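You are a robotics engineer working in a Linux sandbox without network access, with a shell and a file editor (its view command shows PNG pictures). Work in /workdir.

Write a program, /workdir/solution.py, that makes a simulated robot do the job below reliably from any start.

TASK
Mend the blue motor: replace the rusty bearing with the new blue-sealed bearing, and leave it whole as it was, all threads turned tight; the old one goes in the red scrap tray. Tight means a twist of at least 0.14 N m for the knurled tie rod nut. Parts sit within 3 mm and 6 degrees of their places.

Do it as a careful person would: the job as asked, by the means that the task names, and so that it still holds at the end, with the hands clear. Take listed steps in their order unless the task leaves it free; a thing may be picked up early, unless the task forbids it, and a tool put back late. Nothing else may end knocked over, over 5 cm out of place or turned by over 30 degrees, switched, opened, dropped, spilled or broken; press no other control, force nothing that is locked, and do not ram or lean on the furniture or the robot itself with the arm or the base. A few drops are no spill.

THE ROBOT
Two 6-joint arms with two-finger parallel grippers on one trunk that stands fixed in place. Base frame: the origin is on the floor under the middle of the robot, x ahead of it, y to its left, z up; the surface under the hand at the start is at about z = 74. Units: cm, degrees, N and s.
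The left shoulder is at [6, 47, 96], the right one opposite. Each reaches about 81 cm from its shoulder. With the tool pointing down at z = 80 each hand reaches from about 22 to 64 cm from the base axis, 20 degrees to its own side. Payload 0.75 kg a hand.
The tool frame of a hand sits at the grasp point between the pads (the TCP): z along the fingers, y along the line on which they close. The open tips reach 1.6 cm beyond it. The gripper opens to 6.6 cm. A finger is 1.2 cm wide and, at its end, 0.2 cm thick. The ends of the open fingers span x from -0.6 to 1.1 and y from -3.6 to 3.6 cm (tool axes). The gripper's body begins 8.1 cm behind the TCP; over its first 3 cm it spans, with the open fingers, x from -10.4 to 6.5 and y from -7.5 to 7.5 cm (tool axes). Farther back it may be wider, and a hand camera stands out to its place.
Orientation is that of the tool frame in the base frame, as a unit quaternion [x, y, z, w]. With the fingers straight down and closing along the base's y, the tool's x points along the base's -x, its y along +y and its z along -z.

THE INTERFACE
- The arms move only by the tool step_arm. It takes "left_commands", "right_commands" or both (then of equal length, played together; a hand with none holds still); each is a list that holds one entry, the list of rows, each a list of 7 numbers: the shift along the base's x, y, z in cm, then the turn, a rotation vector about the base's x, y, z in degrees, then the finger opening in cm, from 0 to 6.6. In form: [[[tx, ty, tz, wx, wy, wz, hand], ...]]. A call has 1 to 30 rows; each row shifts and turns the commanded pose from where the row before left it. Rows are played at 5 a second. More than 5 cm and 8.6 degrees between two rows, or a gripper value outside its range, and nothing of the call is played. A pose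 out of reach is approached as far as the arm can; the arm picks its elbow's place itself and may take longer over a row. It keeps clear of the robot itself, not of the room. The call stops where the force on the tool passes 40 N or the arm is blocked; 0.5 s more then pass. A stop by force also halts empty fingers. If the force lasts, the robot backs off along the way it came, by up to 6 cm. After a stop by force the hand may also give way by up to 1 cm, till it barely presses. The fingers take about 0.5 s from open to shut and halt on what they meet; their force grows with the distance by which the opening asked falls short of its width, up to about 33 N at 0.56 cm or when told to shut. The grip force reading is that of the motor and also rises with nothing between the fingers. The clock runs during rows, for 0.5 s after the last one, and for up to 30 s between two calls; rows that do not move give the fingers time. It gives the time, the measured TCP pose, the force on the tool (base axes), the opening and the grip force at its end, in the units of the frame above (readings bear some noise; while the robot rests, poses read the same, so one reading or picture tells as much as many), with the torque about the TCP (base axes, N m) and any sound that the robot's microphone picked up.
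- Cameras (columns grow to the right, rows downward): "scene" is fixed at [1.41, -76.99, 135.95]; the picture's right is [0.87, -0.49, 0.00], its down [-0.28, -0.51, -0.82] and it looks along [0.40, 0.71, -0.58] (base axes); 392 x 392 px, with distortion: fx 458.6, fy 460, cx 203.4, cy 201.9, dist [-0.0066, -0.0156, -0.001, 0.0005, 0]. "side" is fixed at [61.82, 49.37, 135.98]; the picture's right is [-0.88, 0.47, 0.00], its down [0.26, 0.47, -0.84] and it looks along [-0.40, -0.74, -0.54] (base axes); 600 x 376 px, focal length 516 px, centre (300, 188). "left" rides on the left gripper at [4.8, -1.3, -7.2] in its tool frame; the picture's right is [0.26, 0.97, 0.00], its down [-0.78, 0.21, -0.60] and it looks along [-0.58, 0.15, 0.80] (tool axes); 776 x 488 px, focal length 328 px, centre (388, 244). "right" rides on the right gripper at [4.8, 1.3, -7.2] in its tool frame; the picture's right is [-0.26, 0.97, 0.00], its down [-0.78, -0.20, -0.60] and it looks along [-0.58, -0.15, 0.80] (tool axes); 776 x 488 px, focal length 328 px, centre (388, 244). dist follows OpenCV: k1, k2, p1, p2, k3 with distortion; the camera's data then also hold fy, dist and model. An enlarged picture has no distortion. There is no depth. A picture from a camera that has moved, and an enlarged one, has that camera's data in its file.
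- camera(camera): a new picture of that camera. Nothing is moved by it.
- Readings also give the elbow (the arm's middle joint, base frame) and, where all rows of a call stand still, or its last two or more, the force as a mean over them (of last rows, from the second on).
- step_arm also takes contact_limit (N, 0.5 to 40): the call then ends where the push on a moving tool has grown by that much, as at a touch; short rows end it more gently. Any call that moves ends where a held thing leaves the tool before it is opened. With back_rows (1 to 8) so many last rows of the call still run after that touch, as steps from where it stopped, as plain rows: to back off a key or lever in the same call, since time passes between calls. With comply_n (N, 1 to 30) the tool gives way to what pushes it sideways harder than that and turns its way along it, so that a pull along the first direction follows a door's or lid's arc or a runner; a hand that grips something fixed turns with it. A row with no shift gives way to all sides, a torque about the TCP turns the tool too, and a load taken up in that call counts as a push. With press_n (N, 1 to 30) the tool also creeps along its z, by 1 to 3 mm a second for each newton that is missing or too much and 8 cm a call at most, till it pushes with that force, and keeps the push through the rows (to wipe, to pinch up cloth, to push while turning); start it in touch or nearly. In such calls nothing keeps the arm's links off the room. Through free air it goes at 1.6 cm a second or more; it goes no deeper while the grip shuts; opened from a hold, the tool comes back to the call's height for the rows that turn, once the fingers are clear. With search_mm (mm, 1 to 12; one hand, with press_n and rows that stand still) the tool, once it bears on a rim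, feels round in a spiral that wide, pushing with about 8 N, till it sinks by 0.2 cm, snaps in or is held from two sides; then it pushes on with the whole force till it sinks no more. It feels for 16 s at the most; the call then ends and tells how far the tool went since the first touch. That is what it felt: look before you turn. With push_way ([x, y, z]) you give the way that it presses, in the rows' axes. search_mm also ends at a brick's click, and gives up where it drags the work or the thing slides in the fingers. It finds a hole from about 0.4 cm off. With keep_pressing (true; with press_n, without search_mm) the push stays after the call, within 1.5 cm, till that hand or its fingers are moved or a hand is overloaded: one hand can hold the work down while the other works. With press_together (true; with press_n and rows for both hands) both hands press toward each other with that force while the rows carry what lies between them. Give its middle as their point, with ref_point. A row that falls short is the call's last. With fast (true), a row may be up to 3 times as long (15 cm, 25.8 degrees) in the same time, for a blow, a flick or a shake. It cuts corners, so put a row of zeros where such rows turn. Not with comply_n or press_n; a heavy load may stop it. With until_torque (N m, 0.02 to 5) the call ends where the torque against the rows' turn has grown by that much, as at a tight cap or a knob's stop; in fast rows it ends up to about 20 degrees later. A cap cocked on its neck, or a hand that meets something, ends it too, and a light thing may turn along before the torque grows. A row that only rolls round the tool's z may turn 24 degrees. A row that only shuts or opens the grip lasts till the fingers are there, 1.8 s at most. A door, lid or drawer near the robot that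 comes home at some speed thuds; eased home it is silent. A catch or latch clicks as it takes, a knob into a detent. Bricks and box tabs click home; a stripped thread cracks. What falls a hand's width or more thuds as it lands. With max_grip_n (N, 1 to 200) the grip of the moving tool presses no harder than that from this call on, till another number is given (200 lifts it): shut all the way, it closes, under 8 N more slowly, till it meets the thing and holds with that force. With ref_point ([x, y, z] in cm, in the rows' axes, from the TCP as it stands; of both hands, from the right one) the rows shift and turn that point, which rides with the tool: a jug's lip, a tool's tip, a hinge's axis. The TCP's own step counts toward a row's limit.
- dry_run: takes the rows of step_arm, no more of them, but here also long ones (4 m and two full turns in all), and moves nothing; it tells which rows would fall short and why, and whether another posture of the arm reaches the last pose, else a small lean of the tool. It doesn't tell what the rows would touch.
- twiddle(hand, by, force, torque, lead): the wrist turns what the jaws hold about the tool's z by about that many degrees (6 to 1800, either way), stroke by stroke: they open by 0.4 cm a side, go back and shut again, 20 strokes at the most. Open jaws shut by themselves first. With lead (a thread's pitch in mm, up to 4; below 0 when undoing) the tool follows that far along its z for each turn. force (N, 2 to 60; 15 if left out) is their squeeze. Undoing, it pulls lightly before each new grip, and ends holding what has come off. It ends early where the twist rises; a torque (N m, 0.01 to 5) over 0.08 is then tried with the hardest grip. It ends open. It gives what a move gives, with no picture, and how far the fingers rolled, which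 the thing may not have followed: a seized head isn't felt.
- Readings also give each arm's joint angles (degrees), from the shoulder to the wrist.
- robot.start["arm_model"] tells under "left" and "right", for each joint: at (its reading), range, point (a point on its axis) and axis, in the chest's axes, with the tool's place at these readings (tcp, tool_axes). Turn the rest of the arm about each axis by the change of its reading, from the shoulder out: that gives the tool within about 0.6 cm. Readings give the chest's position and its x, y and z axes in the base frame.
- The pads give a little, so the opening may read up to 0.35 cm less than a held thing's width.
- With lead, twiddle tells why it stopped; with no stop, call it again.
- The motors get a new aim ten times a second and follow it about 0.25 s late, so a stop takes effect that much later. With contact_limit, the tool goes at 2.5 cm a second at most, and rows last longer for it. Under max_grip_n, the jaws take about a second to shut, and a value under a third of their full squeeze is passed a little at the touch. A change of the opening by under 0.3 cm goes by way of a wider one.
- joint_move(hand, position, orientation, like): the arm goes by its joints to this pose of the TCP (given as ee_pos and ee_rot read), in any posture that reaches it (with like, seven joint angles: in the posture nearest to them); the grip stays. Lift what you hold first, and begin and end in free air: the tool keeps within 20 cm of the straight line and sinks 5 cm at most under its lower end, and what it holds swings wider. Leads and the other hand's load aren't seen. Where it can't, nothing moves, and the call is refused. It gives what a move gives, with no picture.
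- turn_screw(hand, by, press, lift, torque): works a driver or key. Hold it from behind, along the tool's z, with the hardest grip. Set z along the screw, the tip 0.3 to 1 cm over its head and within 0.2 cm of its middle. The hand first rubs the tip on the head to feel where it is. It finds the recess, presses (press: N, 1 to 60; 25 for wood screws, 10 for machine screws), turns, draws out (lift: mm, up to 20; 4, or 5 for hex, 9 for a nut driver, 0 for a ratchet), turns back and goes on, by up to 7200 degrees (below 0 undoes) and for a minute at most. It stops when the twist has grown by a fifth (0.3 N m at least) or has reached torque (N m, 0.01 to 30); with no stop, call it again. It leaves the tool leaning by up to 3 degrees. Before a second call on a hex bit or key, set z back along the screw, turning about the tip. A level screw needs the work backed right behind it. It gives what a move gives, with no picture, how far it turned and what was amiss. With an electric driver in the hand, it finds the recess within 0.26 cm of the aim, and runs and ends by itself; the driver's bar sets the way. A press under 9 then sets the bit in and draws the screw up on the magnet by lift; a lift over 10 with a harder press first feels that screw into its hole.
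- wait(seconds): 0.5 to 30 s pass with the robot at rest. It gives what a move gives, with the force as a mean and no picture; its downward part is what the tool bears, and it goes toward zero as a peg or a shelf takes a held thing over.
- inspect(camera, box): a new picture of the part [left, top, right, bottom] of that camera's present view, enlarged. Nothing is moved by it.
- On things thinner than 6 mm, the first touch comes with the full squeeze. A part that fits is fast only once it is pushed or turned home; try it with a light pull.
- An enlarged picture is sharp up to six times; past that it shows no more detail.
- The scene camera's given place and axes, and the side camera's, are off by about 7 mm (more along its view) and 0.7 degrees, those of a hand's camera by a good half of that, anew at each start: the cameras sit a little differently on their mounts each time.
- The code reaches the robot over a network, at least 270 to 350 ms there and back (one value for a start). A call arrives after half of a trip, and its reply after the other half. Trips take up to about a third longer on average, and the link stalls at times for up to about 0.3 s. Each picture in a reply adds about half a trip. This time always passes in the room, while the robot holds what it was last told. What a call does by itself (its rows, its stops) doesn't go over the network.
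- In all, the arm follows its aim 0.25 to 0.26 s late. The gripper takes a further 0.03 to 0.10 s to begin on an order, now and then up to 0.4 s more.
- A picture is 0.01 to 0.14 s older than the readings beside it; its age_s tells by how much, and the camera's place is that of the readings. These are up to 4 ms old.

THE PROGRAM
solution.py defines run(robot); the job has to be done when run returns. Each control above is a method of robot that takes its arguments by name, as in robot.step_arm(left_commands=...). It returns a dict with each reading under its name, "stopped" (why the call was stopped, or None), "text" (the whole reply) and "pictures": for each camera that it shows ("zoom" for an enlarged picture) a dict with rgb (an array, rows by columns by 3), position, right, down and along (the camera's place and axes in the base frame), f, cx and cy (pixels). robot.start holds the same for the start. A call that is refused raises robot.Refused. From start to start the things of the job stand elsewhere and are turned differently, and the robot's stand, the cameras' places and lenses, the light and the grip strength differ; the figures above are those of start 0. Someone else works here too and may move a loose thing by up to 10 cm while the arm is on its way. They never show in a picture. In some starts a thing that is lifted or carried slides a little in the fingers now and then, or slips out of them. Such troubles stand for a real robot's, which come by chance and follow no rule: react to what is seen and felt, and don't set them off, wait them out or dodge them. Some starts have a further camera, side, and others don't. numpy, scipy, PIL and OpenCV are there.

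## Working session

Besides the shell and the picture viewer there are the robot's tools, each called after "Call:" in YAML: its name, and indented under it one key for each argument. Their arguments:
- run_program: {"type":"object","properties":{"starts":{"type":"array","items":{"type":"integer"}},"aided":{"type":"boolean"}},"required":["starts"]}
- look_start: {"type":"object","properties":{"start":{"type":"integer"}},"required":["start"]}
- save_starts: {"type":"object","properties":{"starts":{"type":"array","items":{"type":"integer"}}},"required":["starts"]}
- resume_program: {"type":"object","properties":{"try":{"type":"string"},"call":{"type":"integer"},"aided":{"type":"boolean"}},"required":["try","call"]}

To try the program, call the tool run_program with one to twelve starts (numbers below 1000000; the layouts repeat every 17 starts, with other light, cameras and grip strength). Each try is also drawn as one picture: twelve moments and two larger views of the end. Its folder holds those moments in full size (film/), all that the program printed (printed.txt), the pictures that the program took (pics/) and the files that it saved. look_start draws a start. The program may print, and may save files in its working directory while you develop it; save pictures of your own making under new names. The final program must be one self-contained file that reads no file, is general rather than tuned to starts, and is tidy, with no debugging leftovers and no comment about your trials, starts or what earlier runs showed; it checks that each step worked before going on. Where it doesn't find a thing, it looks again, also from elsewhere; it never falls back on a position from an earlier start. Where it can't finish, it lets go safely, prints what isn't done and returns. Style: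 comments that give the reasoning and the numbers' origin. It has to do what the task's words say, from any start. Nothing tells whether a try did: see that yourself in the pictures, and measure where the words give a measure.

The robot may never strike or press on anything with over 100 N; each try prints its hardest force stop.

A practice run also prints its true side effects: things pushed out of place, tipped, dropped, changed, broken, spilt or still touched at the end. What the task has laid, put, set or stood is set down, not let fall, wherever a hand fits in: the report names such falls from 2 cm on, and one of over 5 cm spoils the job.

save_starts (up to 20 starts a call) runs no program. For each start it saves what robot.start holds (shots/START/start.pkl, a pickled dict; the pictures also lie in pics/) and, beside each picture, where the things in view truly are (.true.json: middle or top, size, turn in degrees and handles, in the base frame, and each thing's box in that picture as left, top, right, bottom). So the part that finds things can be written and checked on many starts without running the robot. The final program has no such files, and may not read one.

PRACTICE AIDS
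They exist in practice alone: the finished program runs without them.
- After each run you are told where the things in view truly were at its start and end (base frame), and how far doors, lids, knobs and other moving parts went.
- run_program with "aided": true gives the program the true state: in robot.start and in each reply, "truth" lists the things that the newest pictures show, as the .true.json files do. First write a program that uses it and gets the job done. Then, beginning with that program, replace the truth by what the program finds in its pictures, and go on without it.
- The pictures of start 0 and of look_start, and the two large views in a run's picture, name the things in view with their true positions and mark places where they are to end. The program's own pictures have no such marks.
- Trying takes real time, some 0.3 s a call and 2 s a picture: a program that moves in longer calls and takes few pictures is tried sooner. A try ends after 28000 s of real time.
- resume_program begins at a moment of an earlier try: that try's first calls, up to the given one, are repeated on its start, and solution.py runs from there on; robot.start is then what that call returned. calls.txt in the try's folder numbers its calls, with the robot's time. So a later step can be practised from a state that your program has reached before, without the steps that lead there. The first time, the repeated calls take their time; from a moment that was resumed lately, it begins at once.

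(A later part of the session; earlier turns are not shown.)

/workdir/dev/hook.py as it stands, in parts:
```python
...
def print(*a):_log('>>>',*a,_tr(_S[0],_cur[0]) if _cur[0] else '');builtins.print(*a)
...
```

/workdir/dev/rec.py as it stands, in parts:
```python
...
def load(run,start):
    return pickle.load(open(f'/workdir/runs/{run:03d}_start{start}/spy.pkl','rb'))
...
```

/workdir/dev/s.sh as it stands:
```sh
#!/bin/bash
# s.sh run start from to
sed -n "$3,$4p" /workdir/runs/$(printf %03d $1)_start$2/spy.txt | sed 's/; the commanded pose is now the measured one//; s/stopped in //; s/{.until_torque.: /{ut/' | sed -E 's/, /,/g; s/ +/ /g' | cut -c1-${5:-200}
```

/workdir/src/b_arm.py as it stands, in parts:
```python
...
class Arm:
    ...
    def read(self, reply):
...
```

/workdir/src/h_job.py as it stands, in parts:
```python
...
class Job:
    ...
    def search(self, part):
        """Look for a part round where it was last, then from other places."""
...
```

```bash
cd /workdir && grep -n "screw_on\|twist\|>>>" runs/022_start9/log.txt | head -12 | cut -c1-160; dev/s.sh 22 9 292 330 210
```

```text
89:  [306 t666] screw_on [left,nut]
90:    [330 t736] twist  -> 0.05 g24.5 T[47.0, 5.5, 85.8] y78.0 t0
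91:    [337 t753] twist  -> 0.03 g24.1 T[47.0, 5.5, 85.7] y141.0 t0
92:>>> nut: the fingers lost the nut T[47.0, 5.5, 85.6] y-60.0 t0
103:  [405 t910] screw_on [left,nut]
104:    [430 t982] twist  -> 0.04 g24.5 T[47.0, 5.5, 85.8] y109.0 t0
105:    [437 t998] twist  -> 0.04 g24.6 T[47.0, 5.5, 85.7] y177.0 t0
106:>>> nut: the fingers lost the nut T[47.0, 5.5, 85.6] y-41.0 t0
117:  [499 t1147] screw_on [left,nut]
118:    [521 t1215] twist  -> 0.05 g24.8 T[47.0, 5.5, 85.8] y137.0 t0
119:    [528 t1232] twist  -> 0.01 g24.6 T[47.0, 5.5, 85.7] y-161.0 t0
120:>>> nut: the fingers lost the nut T[47.0, 5.5, 85.6] y16.0 t0
292 l t646.9 n17 [3.49,-32.37,-0.58,-1.11,3.25,58.26] 0.0 -> [46.94,5.77,92.86] F[-10.7,11.3,-2.7] Tz-0.02 w2.08 g24.7 T[46.9,5.6,91.4] y-37.0 t1
293 l t648.9 n5 [0.0,-0.03,-4.0,0.96,1.11,-0.13] 0.0 -> [46.85,5.64,89.29] F[0.5,0.7,1.9] Tz0.01 w2.08 g25.3 T[46.8,5.5,87.8] y-37.0 t0
294 inspect {'camera': 'left','box': [272,134,496,275]} pic37
295 l t650.9 n3 [0.27,0.02,1.8,-1.53,-2.33,0.31] 0.0 -> [47.0,5.61,89.26] F[14.1,-14.0,0.1] Tz-0.01 w2.08 g25.5 T[47.0,5.4,87.8] y-36.0 t1
296 l t652.4 n3 [-0.02,0.06,0.02,0.1,-0.02,-0.12] 0.0 -> [46.95,5.66,89.28] F[11.3,-10.9,-0.9] Tz-0.01 w2.08 g24.9 T[46.9,5.5,87.8] y-36.0 t0
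297 l t653.8 n3 [-0.02,0.06,0.0,0.08,-0.04,0.0] 0.0 -> [46.97,5.68,89.3] F[13.4,-13.8,-0.1] Tz-0.01 w2.08 g25.1 T[46.9,5.5,87.8] y-36.0 t1
298 l t655.3 n3 [-0.1,-0.07,-0.01,0.07,-0.05,-0.14] 0.0 -> [46.91,5.74,89.23] F[7.8,-7.1,-1.3] Tz-0.01 w2.08 g24.8 T[46.9,5.6,87.8] y-36.0 t0
299 l t656.8 n3 [0.0,0.25,-2.65,1.61,1.5,0.14] 0.0 -> [46.94,5.85,88.32] F[-6.2,5.3,1.1] Tz-0.01 w2.08 g25.0 T[46.9,5.7,86.9] y-37.0 t1
300 l t658.2 n3 [0.25,-0.46,2.5,-2.47,-1.89,-0.02] 0.0 -> [47.08,5.71,88.68] F[1.1,-0.5,-4.2] Tz-0.03 w2.08 g25.4 T[47.1,5.5,87.2] y-37.0 t1
301 l t659.7 n3 [-0.17,0.18,-0.72,0.56,0.56,0.0] 0.0 -> [46.93,5.72,88.25] F[13.8,-14.5,0.2] Tz0.01 w2.08 g24.6 T[46.9,5.5,86.8] y-37.0 t1
302 l t661.2 n3 [0.16,-0.06,-1.8,0.97,0.69,0.0] 0.0 -> [47.06,5.65,88.12] F[-12.3,11.5,-0.5] Tz0.02 w2.08 g24.4 T[47.1,5.5,86.7] y-37.0 t1
303 l t662.7 n3 [-0.39,0.39,-1.12,1.1,1.12,0.0] 0.0 -> [47.02,5.69,87.55] F[3.6,-3.5,6.3] Tz0.0 w2.08 g25.6 T[47.0,5.5,86.1] y-37.0 t0
304 l t664.1 n3 [0.29,-0.29,0.54,-0.8,-0.81,-0.12] 0.0 -> [47.02,5.68,87.56] F[-4.8,4.7,0.2] Tz0.03 w2.08 g25.3 T[47.0,5.5,86.1] y-38.0 t0
305 l t665.5 n3 [-0.08,0.07,0.07,-0.3,-0.3,0.12] 0.0 -> [47.03,5.68,87.55] F[9.7,-10.5,7.2] Tz0.0 w2.08 g25.2 T[47.0,5.5,86.1] y-38.0 t0
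306 inspect {'camera': 'left','box': [272,132,497,273]} pic38
307 l t668.5 n6 [0.12,-0.12,0.73,-1.88,2.14,54.31] 3.17 -> [47.07,5.72,87.64] F[1.9,-2.5,-0.2] Tz-0.02 w3.16 g0.1 T[28.9,14.0,75.0] y-150.0 t0
308 l t670.0 n3 [-0.09,0.11,-0.8,0.74,1.9,-0.04] 3.17 -> [46.91,5.71,87.49] F[-11.8,11.1,-0.5] Tz0.0 w3.16 g0.0 T[47.0,5.5,86.1] y-38.0 t0
309 l t674.8 n17 [-0.14,0.08,0.04,0.34,-8.7,-286.12] 0.0 {'max_grip_n': 12.0} -> [47.12,5.61,87.43] F[7.4,-8.6,1.0] Tz0.03 w2.08 g11.3 T[47.0,5.5,86.1] y54.0 t0
310 l t678.7 n15 [0.32,-0.26,0.65,-6.15,12.6,285.9] 3.17 -> [47.12,5.66,87.48] F[-6.6,6.4,-2.7] Tz0.01 w3.18 g0.1 T[47.0,5.5,86.1] y54.0 t0
311 l t680.2 n3 [-0.29,0.05,-0.7,0.66,1.35,-0.08] 3.17 -> [46.95,5.6,87.79] F[2.9,-2.5,2.1] Tz-0.02 w3.18 g0.1 T[47.0,5.5,86.1] y54.0 t0
312 l t681.6 n3 [0.18,0.16,1.5,-0.94,-1.27,0.08] 3.17 -> [46.88,5.74,87.58] F[10.5,-10.3,-0.6] Tz-0.05 w3.18 g0.1 T[47.0,5.5,86.1] y54.0 t0
313 l t686.5 n17 [-0.27,0.11,-1.47,0.5,-7.22,-285.99] 0.0 {'max_grip_n': 12.0} -> [46.82,5.63,87.47] F[-0.5,-0.2,-0.4] Tz0.02 w2.09 g10.9 T[47.0,5.5,86.0] y115.0 t0
314 l t690.3 n15 [0.04,-0.27,0.58,-3.02,11.19,285.65] 3.17 -> [46.81,5.65,87.74] F[-2.8,2.3,-0.1] Tz-0.01 w3.16 g0.1 T[47.0,5.5,86.0] y115.0 t0
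315 l t691.8 n3 [0.02,0.25,-1.3,0.63,1.14,0.33] 3.17 -> [46.89,5.73,87.32] F[1.3,-1.3,3.1] Tz-0.01 w3.16 g0.1 T[47.0,5.5,86.0] y115.0 t0
316 l t696.8 n17 [0.07,-0.17,1.18,1.24,-12.99,-286.13] 0.0 {'max_grip_n': 12.0} -> [46.68,5.64,87.3] F[-4.1,3.1,0.1] Tz0.07 w2.08 g10.9 T[47.0,5.5,85.9] y-156.0 t0
317 l t701.0 n15 [-0.21,-0.09,-0.02,-0.64,11.52,285.74] 3.17 -> [46.72,5.65,87.44] F[2.5,-2.7,-0.1] Tz-0.01 w3.15 g0.0 T[47.0,5.5,85.9] y-156.0 t0
318 l t702.5 n3 [0.25,0.15,-0.87,0.25,0.59,0.44] 3.17 -> [46.9,5.74,87.32] F[-2.4,1.7,1.1] Tz0.0 w3.15 g0.0 T[47.0,5.5,85.9] y-156.0 t0
319 l t707.5 n17 [0.0,-0.08,0.91,1.69,-13.08,-286.12] 0.0 {'max_grip_n': 12.0} -> [46.71,5.63,87.31] F[4.3,-4.7,2.6] Tz0.04 w2.08 g11.1 T[47.0,5.5,85.9] y-66.0 t0
320 l t711.5 n15 [-0.19,-0.11,-0.02,-0.96,12.39,285.72] 3.17 -> [46.73,5.59,87.54] F[3.1,-3.3,0.8] Tz-0.01 w3.18 g0.1 T[47.0,5.5,85.9] y-66.0 t0
321 l t712.9 n3 [0.27,0.23,-1.14,0.58,0.45,0.43] 3.17 -> [46.89,5.74,87.08] F[-5.5,5.6,0.9] Tz-0.01 w3.18 g0.0 T[47.0,5.5,85.9] y-66.0 t0
322 l t717.8 n17 [-0.1,-0.11,0.91,1.03,-12.2,-286.16] 0.0 {'max_grip_n': 12.0} -> [46.83,5.62,87.3] F[8.2,-7.1,3.1] Tz0.0 w2.13 g11.9 T[47.0,5.5,85.8] y7.0 t0
323 l t722.0 n15 [-0.06,-0.12,0.23,-2.79,13.08,285.75] 3.17 -> [46.77,5.72,87.04] F[1.2,-1.9,-0.8] Tz-0.01 w3.22 g0.2 T[47.0,5.5,85.8] y6.0 t0
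324 l t723.4 n3 [0.12,0.26,-1.0,0.9,0.85,0.34] 3.17 -> [46.85,5.79,87.0] F[-11.6,11.1,-2.2] Tz0.0 w3.22 g0.0 T[47.0,5.5,85.8] y6.0 t0
325 l t724.8 n3 [0.0,-0.22,1.87,-1.32,-1.35,-0.31] 3.17 -> [46.87,5.76,87.43] F[4.5,-4.3,-2.7] Tz0.04 w3.22 g0.1 T[47.0,5.5,85.8] y6.0 t0
326 l t729.7 n17 [-0.06,0.08,-0.73,3.22,-12.26,-285.57] 0.0 {'max_grip_n': 12.0} -> [46.76,5.6,87.25] F[4.3,-4.0,-0.4] Tz0.0 w2.06 g11.8 T[47.0,5.5,85.8] y84.0 t0
327 l t732.6 n10 [-0.11,-0.16,-0.18,0.11,-0.16,-5.59] 0.0 -> [46.77,5.62,87.25] F[10.7,-12.0,4.1] Tz0.08 w2.04 g24.6 T[47.0,5.5,85.8] y78.0 t0
328 l t733.7 n1 [0.0,0.0,0.0,0.0,0.0,0.0] 0.0 -> [46.77,5.62,87.25] F[10.37,-11.03,3.59] Tz0.04 w2.04 g23.7 T[47.0,5.5,85.8] y78.0 t0
329 l t734.7 n1 [0.0,0.0,0.0,0.0,0.0,0.0] 0.0 -> [46.77,5.62,87.25] F[10.17,-10.22,2.75] Tz0.04 w2.04 g24.2 T[47.0,5.5,85.8] y78.0 t0
330 l t735.7 n1 [0.0,0.0,0.0,0.0,0.0,0.0] 0.0 -> [46.77,5.62,87.25] F[9.48,-9.4,2.88] Tz0.04 w2.04 g24.5 T[47.0,5.5,85.8] y78.0 t0
```

```bash
cd /workdir && dev/s.sh 22 2 103 108 330; grep -l "out of reach" runs/022_start*/spy.txt; grep -h -o "\['[a-z ]*hand[^]]*\]" runs/02[12]_start*/spy.txt | cut -c1-140 | sed -E 's/[0-9.]+/N/g' | sort | uniq -c; python3 - <<'E'
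import pickle
D=pickle.load(open('/workdir/runs/022_start2/spy.pkl','rb'))
for c in D['calls']:
    ks=[k for k in c['r'] if 'reach' in k]
    if ks:print(c['n'],{k:c['r'][k] for k in ks})
print(list(D['calls'][-1]['r'].keys()))
E
```

```text
103 l t249.6 n9 [0.5,-0.48,13.02,-0.68,-0.73,-0.2] 3.27 -> [27.07,26.88,93.25] F[0.9,0.1,-4.4] Tz0.01 w3.23 g0.2 T[37.0,10.5,85.6] y-90.0 t0
104 l t252.0 n8 [0.47,-0.49,0.58,-12.51,3.14,157.91] 3.27 -> [27.58,26.25,94.37] F[-3.9,4.3,-2.2] Tz-0.02 w3.23 g0.1 T[37.0,10.5,85.6] y-90.0 t0
105 l t255.1 n11 [10.01,-16.53,-0.76,2.02,1.82,-5.95] 3.27 -> [37.72,9.62,93.36] F[-6.6,8.0,-2.5] Tz-0.01 w3.23 g0.1 T[37.0,10.5,85.6] y-90.0 t0
106 inspect {'camera': 'left','box': [299,74,493,195]} pic15
107 l t257.7 n5 [0.06,0.44,-3.7,0.5,0.18,0.41] 3.27 -> [37.71,9.76,90.05] F[1.0,-1.9,3.2] Tz0.01 w3.23 g0.1 T[37.0,10.5,85.6] y-90.0 t0
108 l t259.4 n4 [0.55,-0.99,1.94,-0.16,-0.48,-0.12] 3.27 -> [38.17,9.2,91.39] F[-5.96,7.75,-1.03] Tz-0.02 w3.23 g0.1 T[37.0,10.5,85.6] y-90.0 t0
98 {'left hand out of reach, approached as far as the arm can': "row 1 (row 1: the arm would meet the robot's body; short by 0.4 cm and 0.0 degrees)"}
100 {'left hand out of reach, approached as far as the arm can': "row 3 (row 3: the arm would meet the robot's body; short by 0.4 cm and 0.0 degrees)"}
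['stopped', 'clock', 'left_ee_pos', 'left_ee_rot', 'left_force', 'left_ft_torque', 'left_gripper_width', 'left_gripper_force', 'left_joint angles', 'left_elbow', 'right_ee_pos', 'right_ee_rot', 'right_force', 'right_ft_torque', 'right_gripper_width', 'right_gripper_force', 'right_joint angles', 'right_elbow', "left joints allow a turn about the tool's z of", 'chest position', 'chest axes', 'truth']
```

```bash
cd /workdir && python3 - <<'E'
import pickle,glob,re
import numpy as np
# strokes needed per unscrew, nut height after each stroke
for d in sorted(glob.glob('runs/022_start*')):
    L=open(d+'/log.txt').read().split('\n');S=open(d+'/spy.txt').read().split('\n')
    for i,l in enumerate(L[:90]):
        m=re.search(r'\[(\d+) t\d+\] unscrew',l)
        if not m:continue
        a=int(m.group(1));e=next((int(re.search(r'\[(\d+) t',x).group(1)) for x in L[i+1:] if re.search(r'\[(\d+) t',x)),a)
        out=[];py=-90
        for s in S[a:e]:
            if ' n17 ' in s:
                t=re.search(r'T\[.*, (.*)\] y(\S+)',s[s.rindex(' T['):]) if ' T[' in s else None
                if t:
                    y=float(t.group(2));out.append(f"{t.group(1)[1:]}/{(y-py)%360:.0f}");py=y
        print(d[-7:],' '.join(out))
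E
```

```text
_start0 5.7/286 5.8/283 5.8/285 5.9/284 6.0/285 6.0/284 6.1/286 6.1/285
_start0 5.7/286 5.8/282 5.8/286 5.9/284 6.0/287 6.0/284 6.1/287 6.1/282
start10 5.7/284 5.8/285 5.8/285 5.9/285 6.0/285 6.0/285 6.1/281 6.2/285
start10 5.7/285 5.8/285 5.8/285 5.9/285 6.0/285 6.0/285 6.1/286 6.3/285 6.1/194 6.1/284 6.1/357
start10 6.2/160 7.1/286 6.4/291
start12 5.7/285 5.8/286 5.8/285 5.9/285 6.0/284 6.0/286 6.1/284 6.1/286
start12 5.7/286 5.8/285 5.8/284 5.9/284 6.0/283 6.0/285 6.1/285 6.5/287
start13 5.7/285 5.8/285 5.8/285 5.9/285 6.0/285 6.0/285 6.1/285 6.1/284
start13 5.7/284 5.8/286 5.8/284 5.9/286 6.0/280 6.0/285 6.1/284 6.1/285
start15 5.7/285 5.8/285 5.8/283 5.9/285 6.0/284 6.0/285 6.1/284 6.1/284
start15 5.7/286 5.8/281 5.8/285 5.9/283 6.0/285 6.0/284 6.1/285 6.2/285
_start2 5.7/284 5.8/285 5.8/284 5.9/284 6.0/286 6.0/285 6.1/285 6.1/286
_start3 5.7/285 5.8/286 5.8/284 5.9/286 6.0/285 6.0/285 6.1/282 6.1/284
_start3 5.7/282 5.8/286 5.8/282 5.9/284 6.0/285 6.0/285 6.1/285 6.2/283 6.2/286 6.2/285 6.2/285 6.3/285
_start4 5.7/286 5.8/283 5.8/286 5.9/285 6.0/286 6.0/281 6.1/286 6.1/285
_start4 5.7/282 5.8/285 5.8/285 5.9/284 6.0/285 6.0/284 6.1/285 6.1/284
_start5 5.7/284 5.8/288 5.8/282 5.9/287 6.0/282 6.0/286 6.1/284 6.1/282
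_start5 5.7/285 5.8/285 5.8/284 5.9/285 6.0/285 6.0/284 6.1/286 6.1/284
_start6 5.7/282 5.8/286 5.8/283 5.9/285 6.0/284 6.0/284 6.1/285 6.1/285
_start6 5.7/285 5.8/285 5.8/283 5.9/286 6.0/285 6.0/286 6.1/285 6.1/286
_start7 5.7/283 5.8/286 5.8/284 5.9/286 6.0/282 6.0/285 6.1/281 6.1/285
_start7 5.7/285 5.8/283 5.8/286 5.9/283 6.0/271 6.0/279 6.1/286 6.1/288
_start9 5.7/285 5.8/282 5.8/286 5.9/283 6.0/287 6.0/284 6.1/287 6.1/286
_start9 5.7/281 5.8/284 5.8/284 5.9/285 6.0/285 6.0/286 6.1/284 6.1/285
```

```bash
cd /workdir && for f in runs/02[012]_start*/spy.txt; do grep -n "held thing left" $f | grep -v " n17 " | head -3 | while IFS=: read n rest; do echo "== $f"; sed -n "$((n-2)),$((n+1))p" $f | sed 's/; the commanded pose is now the measured one//; s/stopped in //; s/(left hand): the held thing left the tool/LEFT/; s/(right hand): the held thing left the tool/LEFT/' | sed -E 's/, /,/g; s/ +/ /g; s/F\[[^]]*\] Tz[^ ]* //' | cut -c1-170; done; done | head -90
```

```text
== runs/020_start0/spy.txt
238 l t530.0 n5 [-0.03,-0.44,0.61,-0.74,-0.34,0.09] 0.0 -> [22.59,11.87,75.79] w3.07 g33.2 T[23.1,12.0,74.5] y152.0 t0
239 l t532.1 n6 [0.19,-0.04,1.94,-0.61,-0.02,0.02] 0.0 -> [22.71,11.84,77.23] w3.07 g33.3 T[23.2,12.0,76.0] y152.0 t0
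240 l t534.7 n6 [-0.02,-0.08,5.4,-0.29,-0.25,-0.13] 0.0 -> [22.76,11.84,82.54] w0.0 g25.2 row 6 LEFT T[23.5,13.4,74.5] y153.0 t0
== runs/021_start0/spy.txt
317 r t711.6 n3 [-0.09,-0.51,0.28,-0.92,1.24,-0.14] 3.17 -> [37.21,-4.79,86.99] w3.22 g0.0 T[37.0,-4.5,85.6] y-54.0 t0
318 r t713.7 n5 [0.24,-0.08,-0.12,0.23,-0.21,-0.74] 0.0 -> [37.23,-4.85,86.97] w2.07 g32.9 T[37.0,-4.5,85.6] y-54.0 t0
319 r t716.0 n13 [0.02,-0.06,-0.02,4.54,-0.06,-287.97] 0.0 {'until_torque': 0.12} -> [38.38,-6.24,86.95] w0.01 g25.5 row 6 LEFT T[37.0,-4.5,85.6] y-55.0 t0
320 r t718.1 n5 [0.26,0.35,1.46,1.01,-0.44,28.82] 3.17 -> [38.33,-6.04,87.27] w3.2 g0.0 T[37.0,-4.5,85.6] y-55.0 t0
== runs/021_start1/spy.txt
89 l t206.3 n5 [-0.04,0.03,1.26,-0.0,-0.0,0.0] 0.0 -> [42.16,19.67,89.77] w2.04 g32.9 T[42.0,19.5,88.4] y47.0 t1
90 l t208.5 n5 [-0.06,0.12,3.25,-0.01,-0.01,0.02] 0.0 -> [42.31,19.6,93.07] w0.0 g25.6 ['heard: thud'] T[42.0,10.5,85.6] y-90.0 t0
91 l t209.5 n9 [-0.0,0.05,-0.74,10.48,7.91,-171.77] 0.0 -> [42.31,19.58,93.1] w0.0 g26.1 row 1 LEFT T[42.0,10.5,85.6] y-90.0 t0
92 l t211.3 n4 [0.16,-0.17,1.1,-0.97,-1.26,0.0] 3.27 -> [42.38,19.5,93.25] w3.34 g0.0 T[42.0,10.5,85.6] y-90.0 t0
== runs/021_start1/spy.txt
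143 l t334.6 n6 [0.24,-0.07,2.09,-0.94,-0.87,-0.18] 0.0 -> [42.23,10.62,88.84] w2.04 g32.9 T[42.1,10.5,87.2] y-18.0 t2
144 l t336.5 n5 [-0.03,0.03,1.25,0.04,0.02,-0.67] 0.0 -> [42.34,10.67,90.31] w2.04 g32.6 T[42.2,10.5,88.7] y-18.0 t2
145 l t339.0 n5 [0.09,0.16,3.24,-0.22,-0.44,-0.01] 0.0 -> [42.44,10.66,93.5] w0.0 g26.0 row 5 LEFT T[42.5,10.5,86.3] y-30.0 t33
146 l t340.9 n4 [0.25,0.09,0.72,-0.8,-0.76,0.18] 3.27 -> [42.54,10.72,93.55] w3.32 g0.1 T[42.5,10.5,86.3] y-30.0 t33
== runs/021_start14/spy.txt
342 l t734.9 n3 [-0.07,-0.04,-0.33,1.16,0.47,-0.12] 3.17 -> [37.02,11.63,87.33] w3.13 g0.2 T[37.0,10.5,85.7] y164.0 t0
343 l t736.9 n5 [0.04,0.08,0.43,-1.12,-0.31,0.09] 0.0 -> [37.11,11.68,87.35] w2.09 g32.9 T[37.0,10.5,85.7] y166.0 t0
344 l t740.5 n13 [0.09,0.05,0.02,-19.13,-18.07,-286.8] 0.0 {'until_torque': 0.12} -> [38.54,12.64,87.43] w0.0 g22.6 row 13 LEFT T[37.0,10.5,85.6] y79.0 t0
345 l t744.2 n12 [0.39,-0.31,0.98,6.85,13.77,204.87] 3.17 -> [38.73,12.51,88.48] w3.2 g0.0 T[37.0,10.5,85.6] y79.0 t0
== runs/021_start14/spy.txt
365 l t770.9 n2 [0.0,0.0,0.0,-0.41,-0.19,-4.98] 0.0 -> [37.36,11.52,88.48] w2.06 g33.2 T[37.0,10.5,85.6] y79.0 t0
366 l t772.1 n2 [0.0,0.0,0.0,-0.41,-0.19,-4.98] 0.0 -> [37.23,11.45,88.54] w2.01 g33.1 T[37.0,10.5,85.6] y79.0 t0
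367 l t773.1 n2 [0.0,0.0,0.0,-0.41,-0.19,-4.98] 0.0 -> [37.12,11.4,88.68] w0.0 g26.4 row 1 LEFT T[37.0,10.5,85.6] y79.0 t0
368 l t774.5 n3 [0.19,0.07,0.26,-2.68,-1.93,-9.54] 0.0 -> [37.14,11.38,88.56] w0.0 g25.9 T[37.0,10.5,85.6] y79.0 t0
== runs/021_start14/spy.txt
494 l t981.4 n3 [0.17,-0.13,1.05,-0.9,-1.17,0.0] 3.17 -> [36.88,20.58,87.61] w3.21 g0.1 T[36.0,43.1,75.1] y-152.0 t90
495 l t983.5 n5 [0.04,0.21,-0.22,1.67,0.41,0.56] 0.0 -> [36.82,20.74,87.62] w0.29 g33.0 T[36.0,43.1,75.1] y-152.0 t90
496 l t985.1 n13 [-0.07,0.16,0.0,-21.19,-3.87,-286.67] 0.0 {'until_torque': 0.12} -> [37.02,20.77,87.77] w0.02 g25.3 row 5 LEFT T[36.0,43.1,75.1] y-152.0 t90
497 l t986.9 n4 [0.25,0.16,0.31,-1.81,-0.68,-18.33] 3.17 -> [37.19,20.9,87.79] w3.21 g0.1 T[36.0,43.1,75.1] y-152.0 t90
== runs/021_start3/spy.txt
163 l t384.3 n3 [0.24,-0.02,2.05,-1.43,-1.21,0.34] 5.32 -> [42.27,0.44,86.79] w5.28 g0.1 T[42.0,0.0,85.0] y-90.0 t0
164 l t386.3 n5 [-0.12,-0.17,-0.7,0.52,0.37,-0.09] 0.0 -> [42.28,0.42,86.83] w4.16 g32.8 T[42.0,0.1,85.0] y-90.0 t0
165 l t389.8 n12 [0.15,0.16,7.32,-1.24,-0.9,0.27] 0.0 -> [42.5,0.35,93.44] w0.0 g19.1 row 12 LEFT T[42.0,0.1,85.0] y-90.0 t0
166 l t391.6 n4 [0.22,-0.14,1.77,-1.47,-1.24,0.01] 5.32 -> [42.66,0.25,93.92] w5.32 g0.0 T[42.0,0.1,85.0] y-90.0 t0
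== runs/021_start9/spy.txt
125 l t299.0 n17 [0.31,-0.18,1.25,-6.66,14.33,288.01] 0.0 -> [46.9,5.79,87.31] w2.06 g25.3 T[47.0,5.5,86.0] y-107.0 t0
126 l t301.1 n6 [0.36,0.01,2.24,-0.99,-1.2,-0.06] 0.0 -> [46.86,5.83,88.02] w2.05 g25.2 T[47.0,5.5,86.0] y-109.0 t0
127 l t303.0 n6 [-0.06,0.06,1.25,0.0,-0.0,-0.0] 0.0 -> [47.02,5.48,89.83] w0.02 g19.9 row 6 LEFT T[47.0,5.5,86.0] y-109.0 t0
128 l t304.9 n4 [0.25,-0.28,1.99,-1.71,-1.67,0.01] 3.27 -> [47.22,5.33,90.53] w3.3 g0.1 T[47.0,5.5,86.0] y-109.0 t0
== runs/022_start0/spy.txt
268 r t609.0 n5 [0.02,0.27,0.71,0.34,-0.43,0.34] 0.0 -> [48.79,-21.98,76.38] w2.02 g33.0 T[48.8,-21.8,75.1] y-87.0 t1
269 r t611.1 n6 [0.41,-0.09,2.39,0.32,-0.97,-0.28] 0.0 -> [48.83,-22.18,77.84] w2.02 g32.7 T[48.8,-22.0,76.5] y-87.0 t1
270 r t613.3 n11 [-0.72,-0.25,14.93,-0.02,0.28,0.12] 0.0 -> [48.94,-22.13,85.82] w0.0 g25.3 row 7 LEFT T[45.1,-22.1,75.0] y-87.0 t180
271 r t614.4 n0 joint_move -> [48.94,-22.13,85.76] w0.0 g25.6 T[45.1,-22.1,75.0] y-87.0 t180
== runs/022_start10/spy.txt
376 l t841.3 n3 [0.1,-0.12,0.29,-0.32,-0.26,-0.37] 3.17 -> [41.85,0.66,86.71] w3.18 g0.1 T[42.0,0.5,85.6] y-153.0 t0
377 l t847.1 n17 [0.07,-0.05,0.77,-2.32,-10.81,-285.63] 0.0 {'max_grip_n': 12.0} -> [42.84,0.33,87.06] w1.77 g9.4 T[42.0,0.5,85.6] y-159.0 t0
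378 l t849.0 n10 [1.0,-0.33,0.41,-1.74,-2.04,-3.58] 0.0 -> [43.68,0.42,87.21] w0.04 g26.0 row 6 LEFT T[42.0,0.5,85.6] y-151.0 t0
379 l t850.0 n0 joint_move -> [43.69,0.38,87.28] w0.04 g25.9 T[42.0,0.5,85.6] y-151.0 t0
== runs/022_start15/spy.txt
345 l t780.5 n3 [-0.46,0.21,-1.28,1.41,0.82,-0.19] 3.17 -> [36.71,0.29,87.54] w3.15 g0.1 T[37.0,0.5,85.6] y-113.0 t0
346 l t785.7 n17 [0.39,-0.14,1.27,-4.83,-21.96,-285.3] 0.0 {'max_grip_n': 12.0} -> [38.25,0.37,87.93] w0.87 g5.1 T[37.0,0.5,85.6] y-115.0 t0
347 l t786.8 n4 [1.55,0.09,0.44,-1.62,-1.44,2.55] 3.27 -> [38.17,0.12,88.06] w0.0 g23.3 row 1 LEFT T[37.0,0.5,85.6] y-112.0 t0
348 l t787.8 n0 joint_move -> [38.17,0.13,88.07] w0.0 g23.6 T[37.0,0.5,85.6] y-112.0 t0
```

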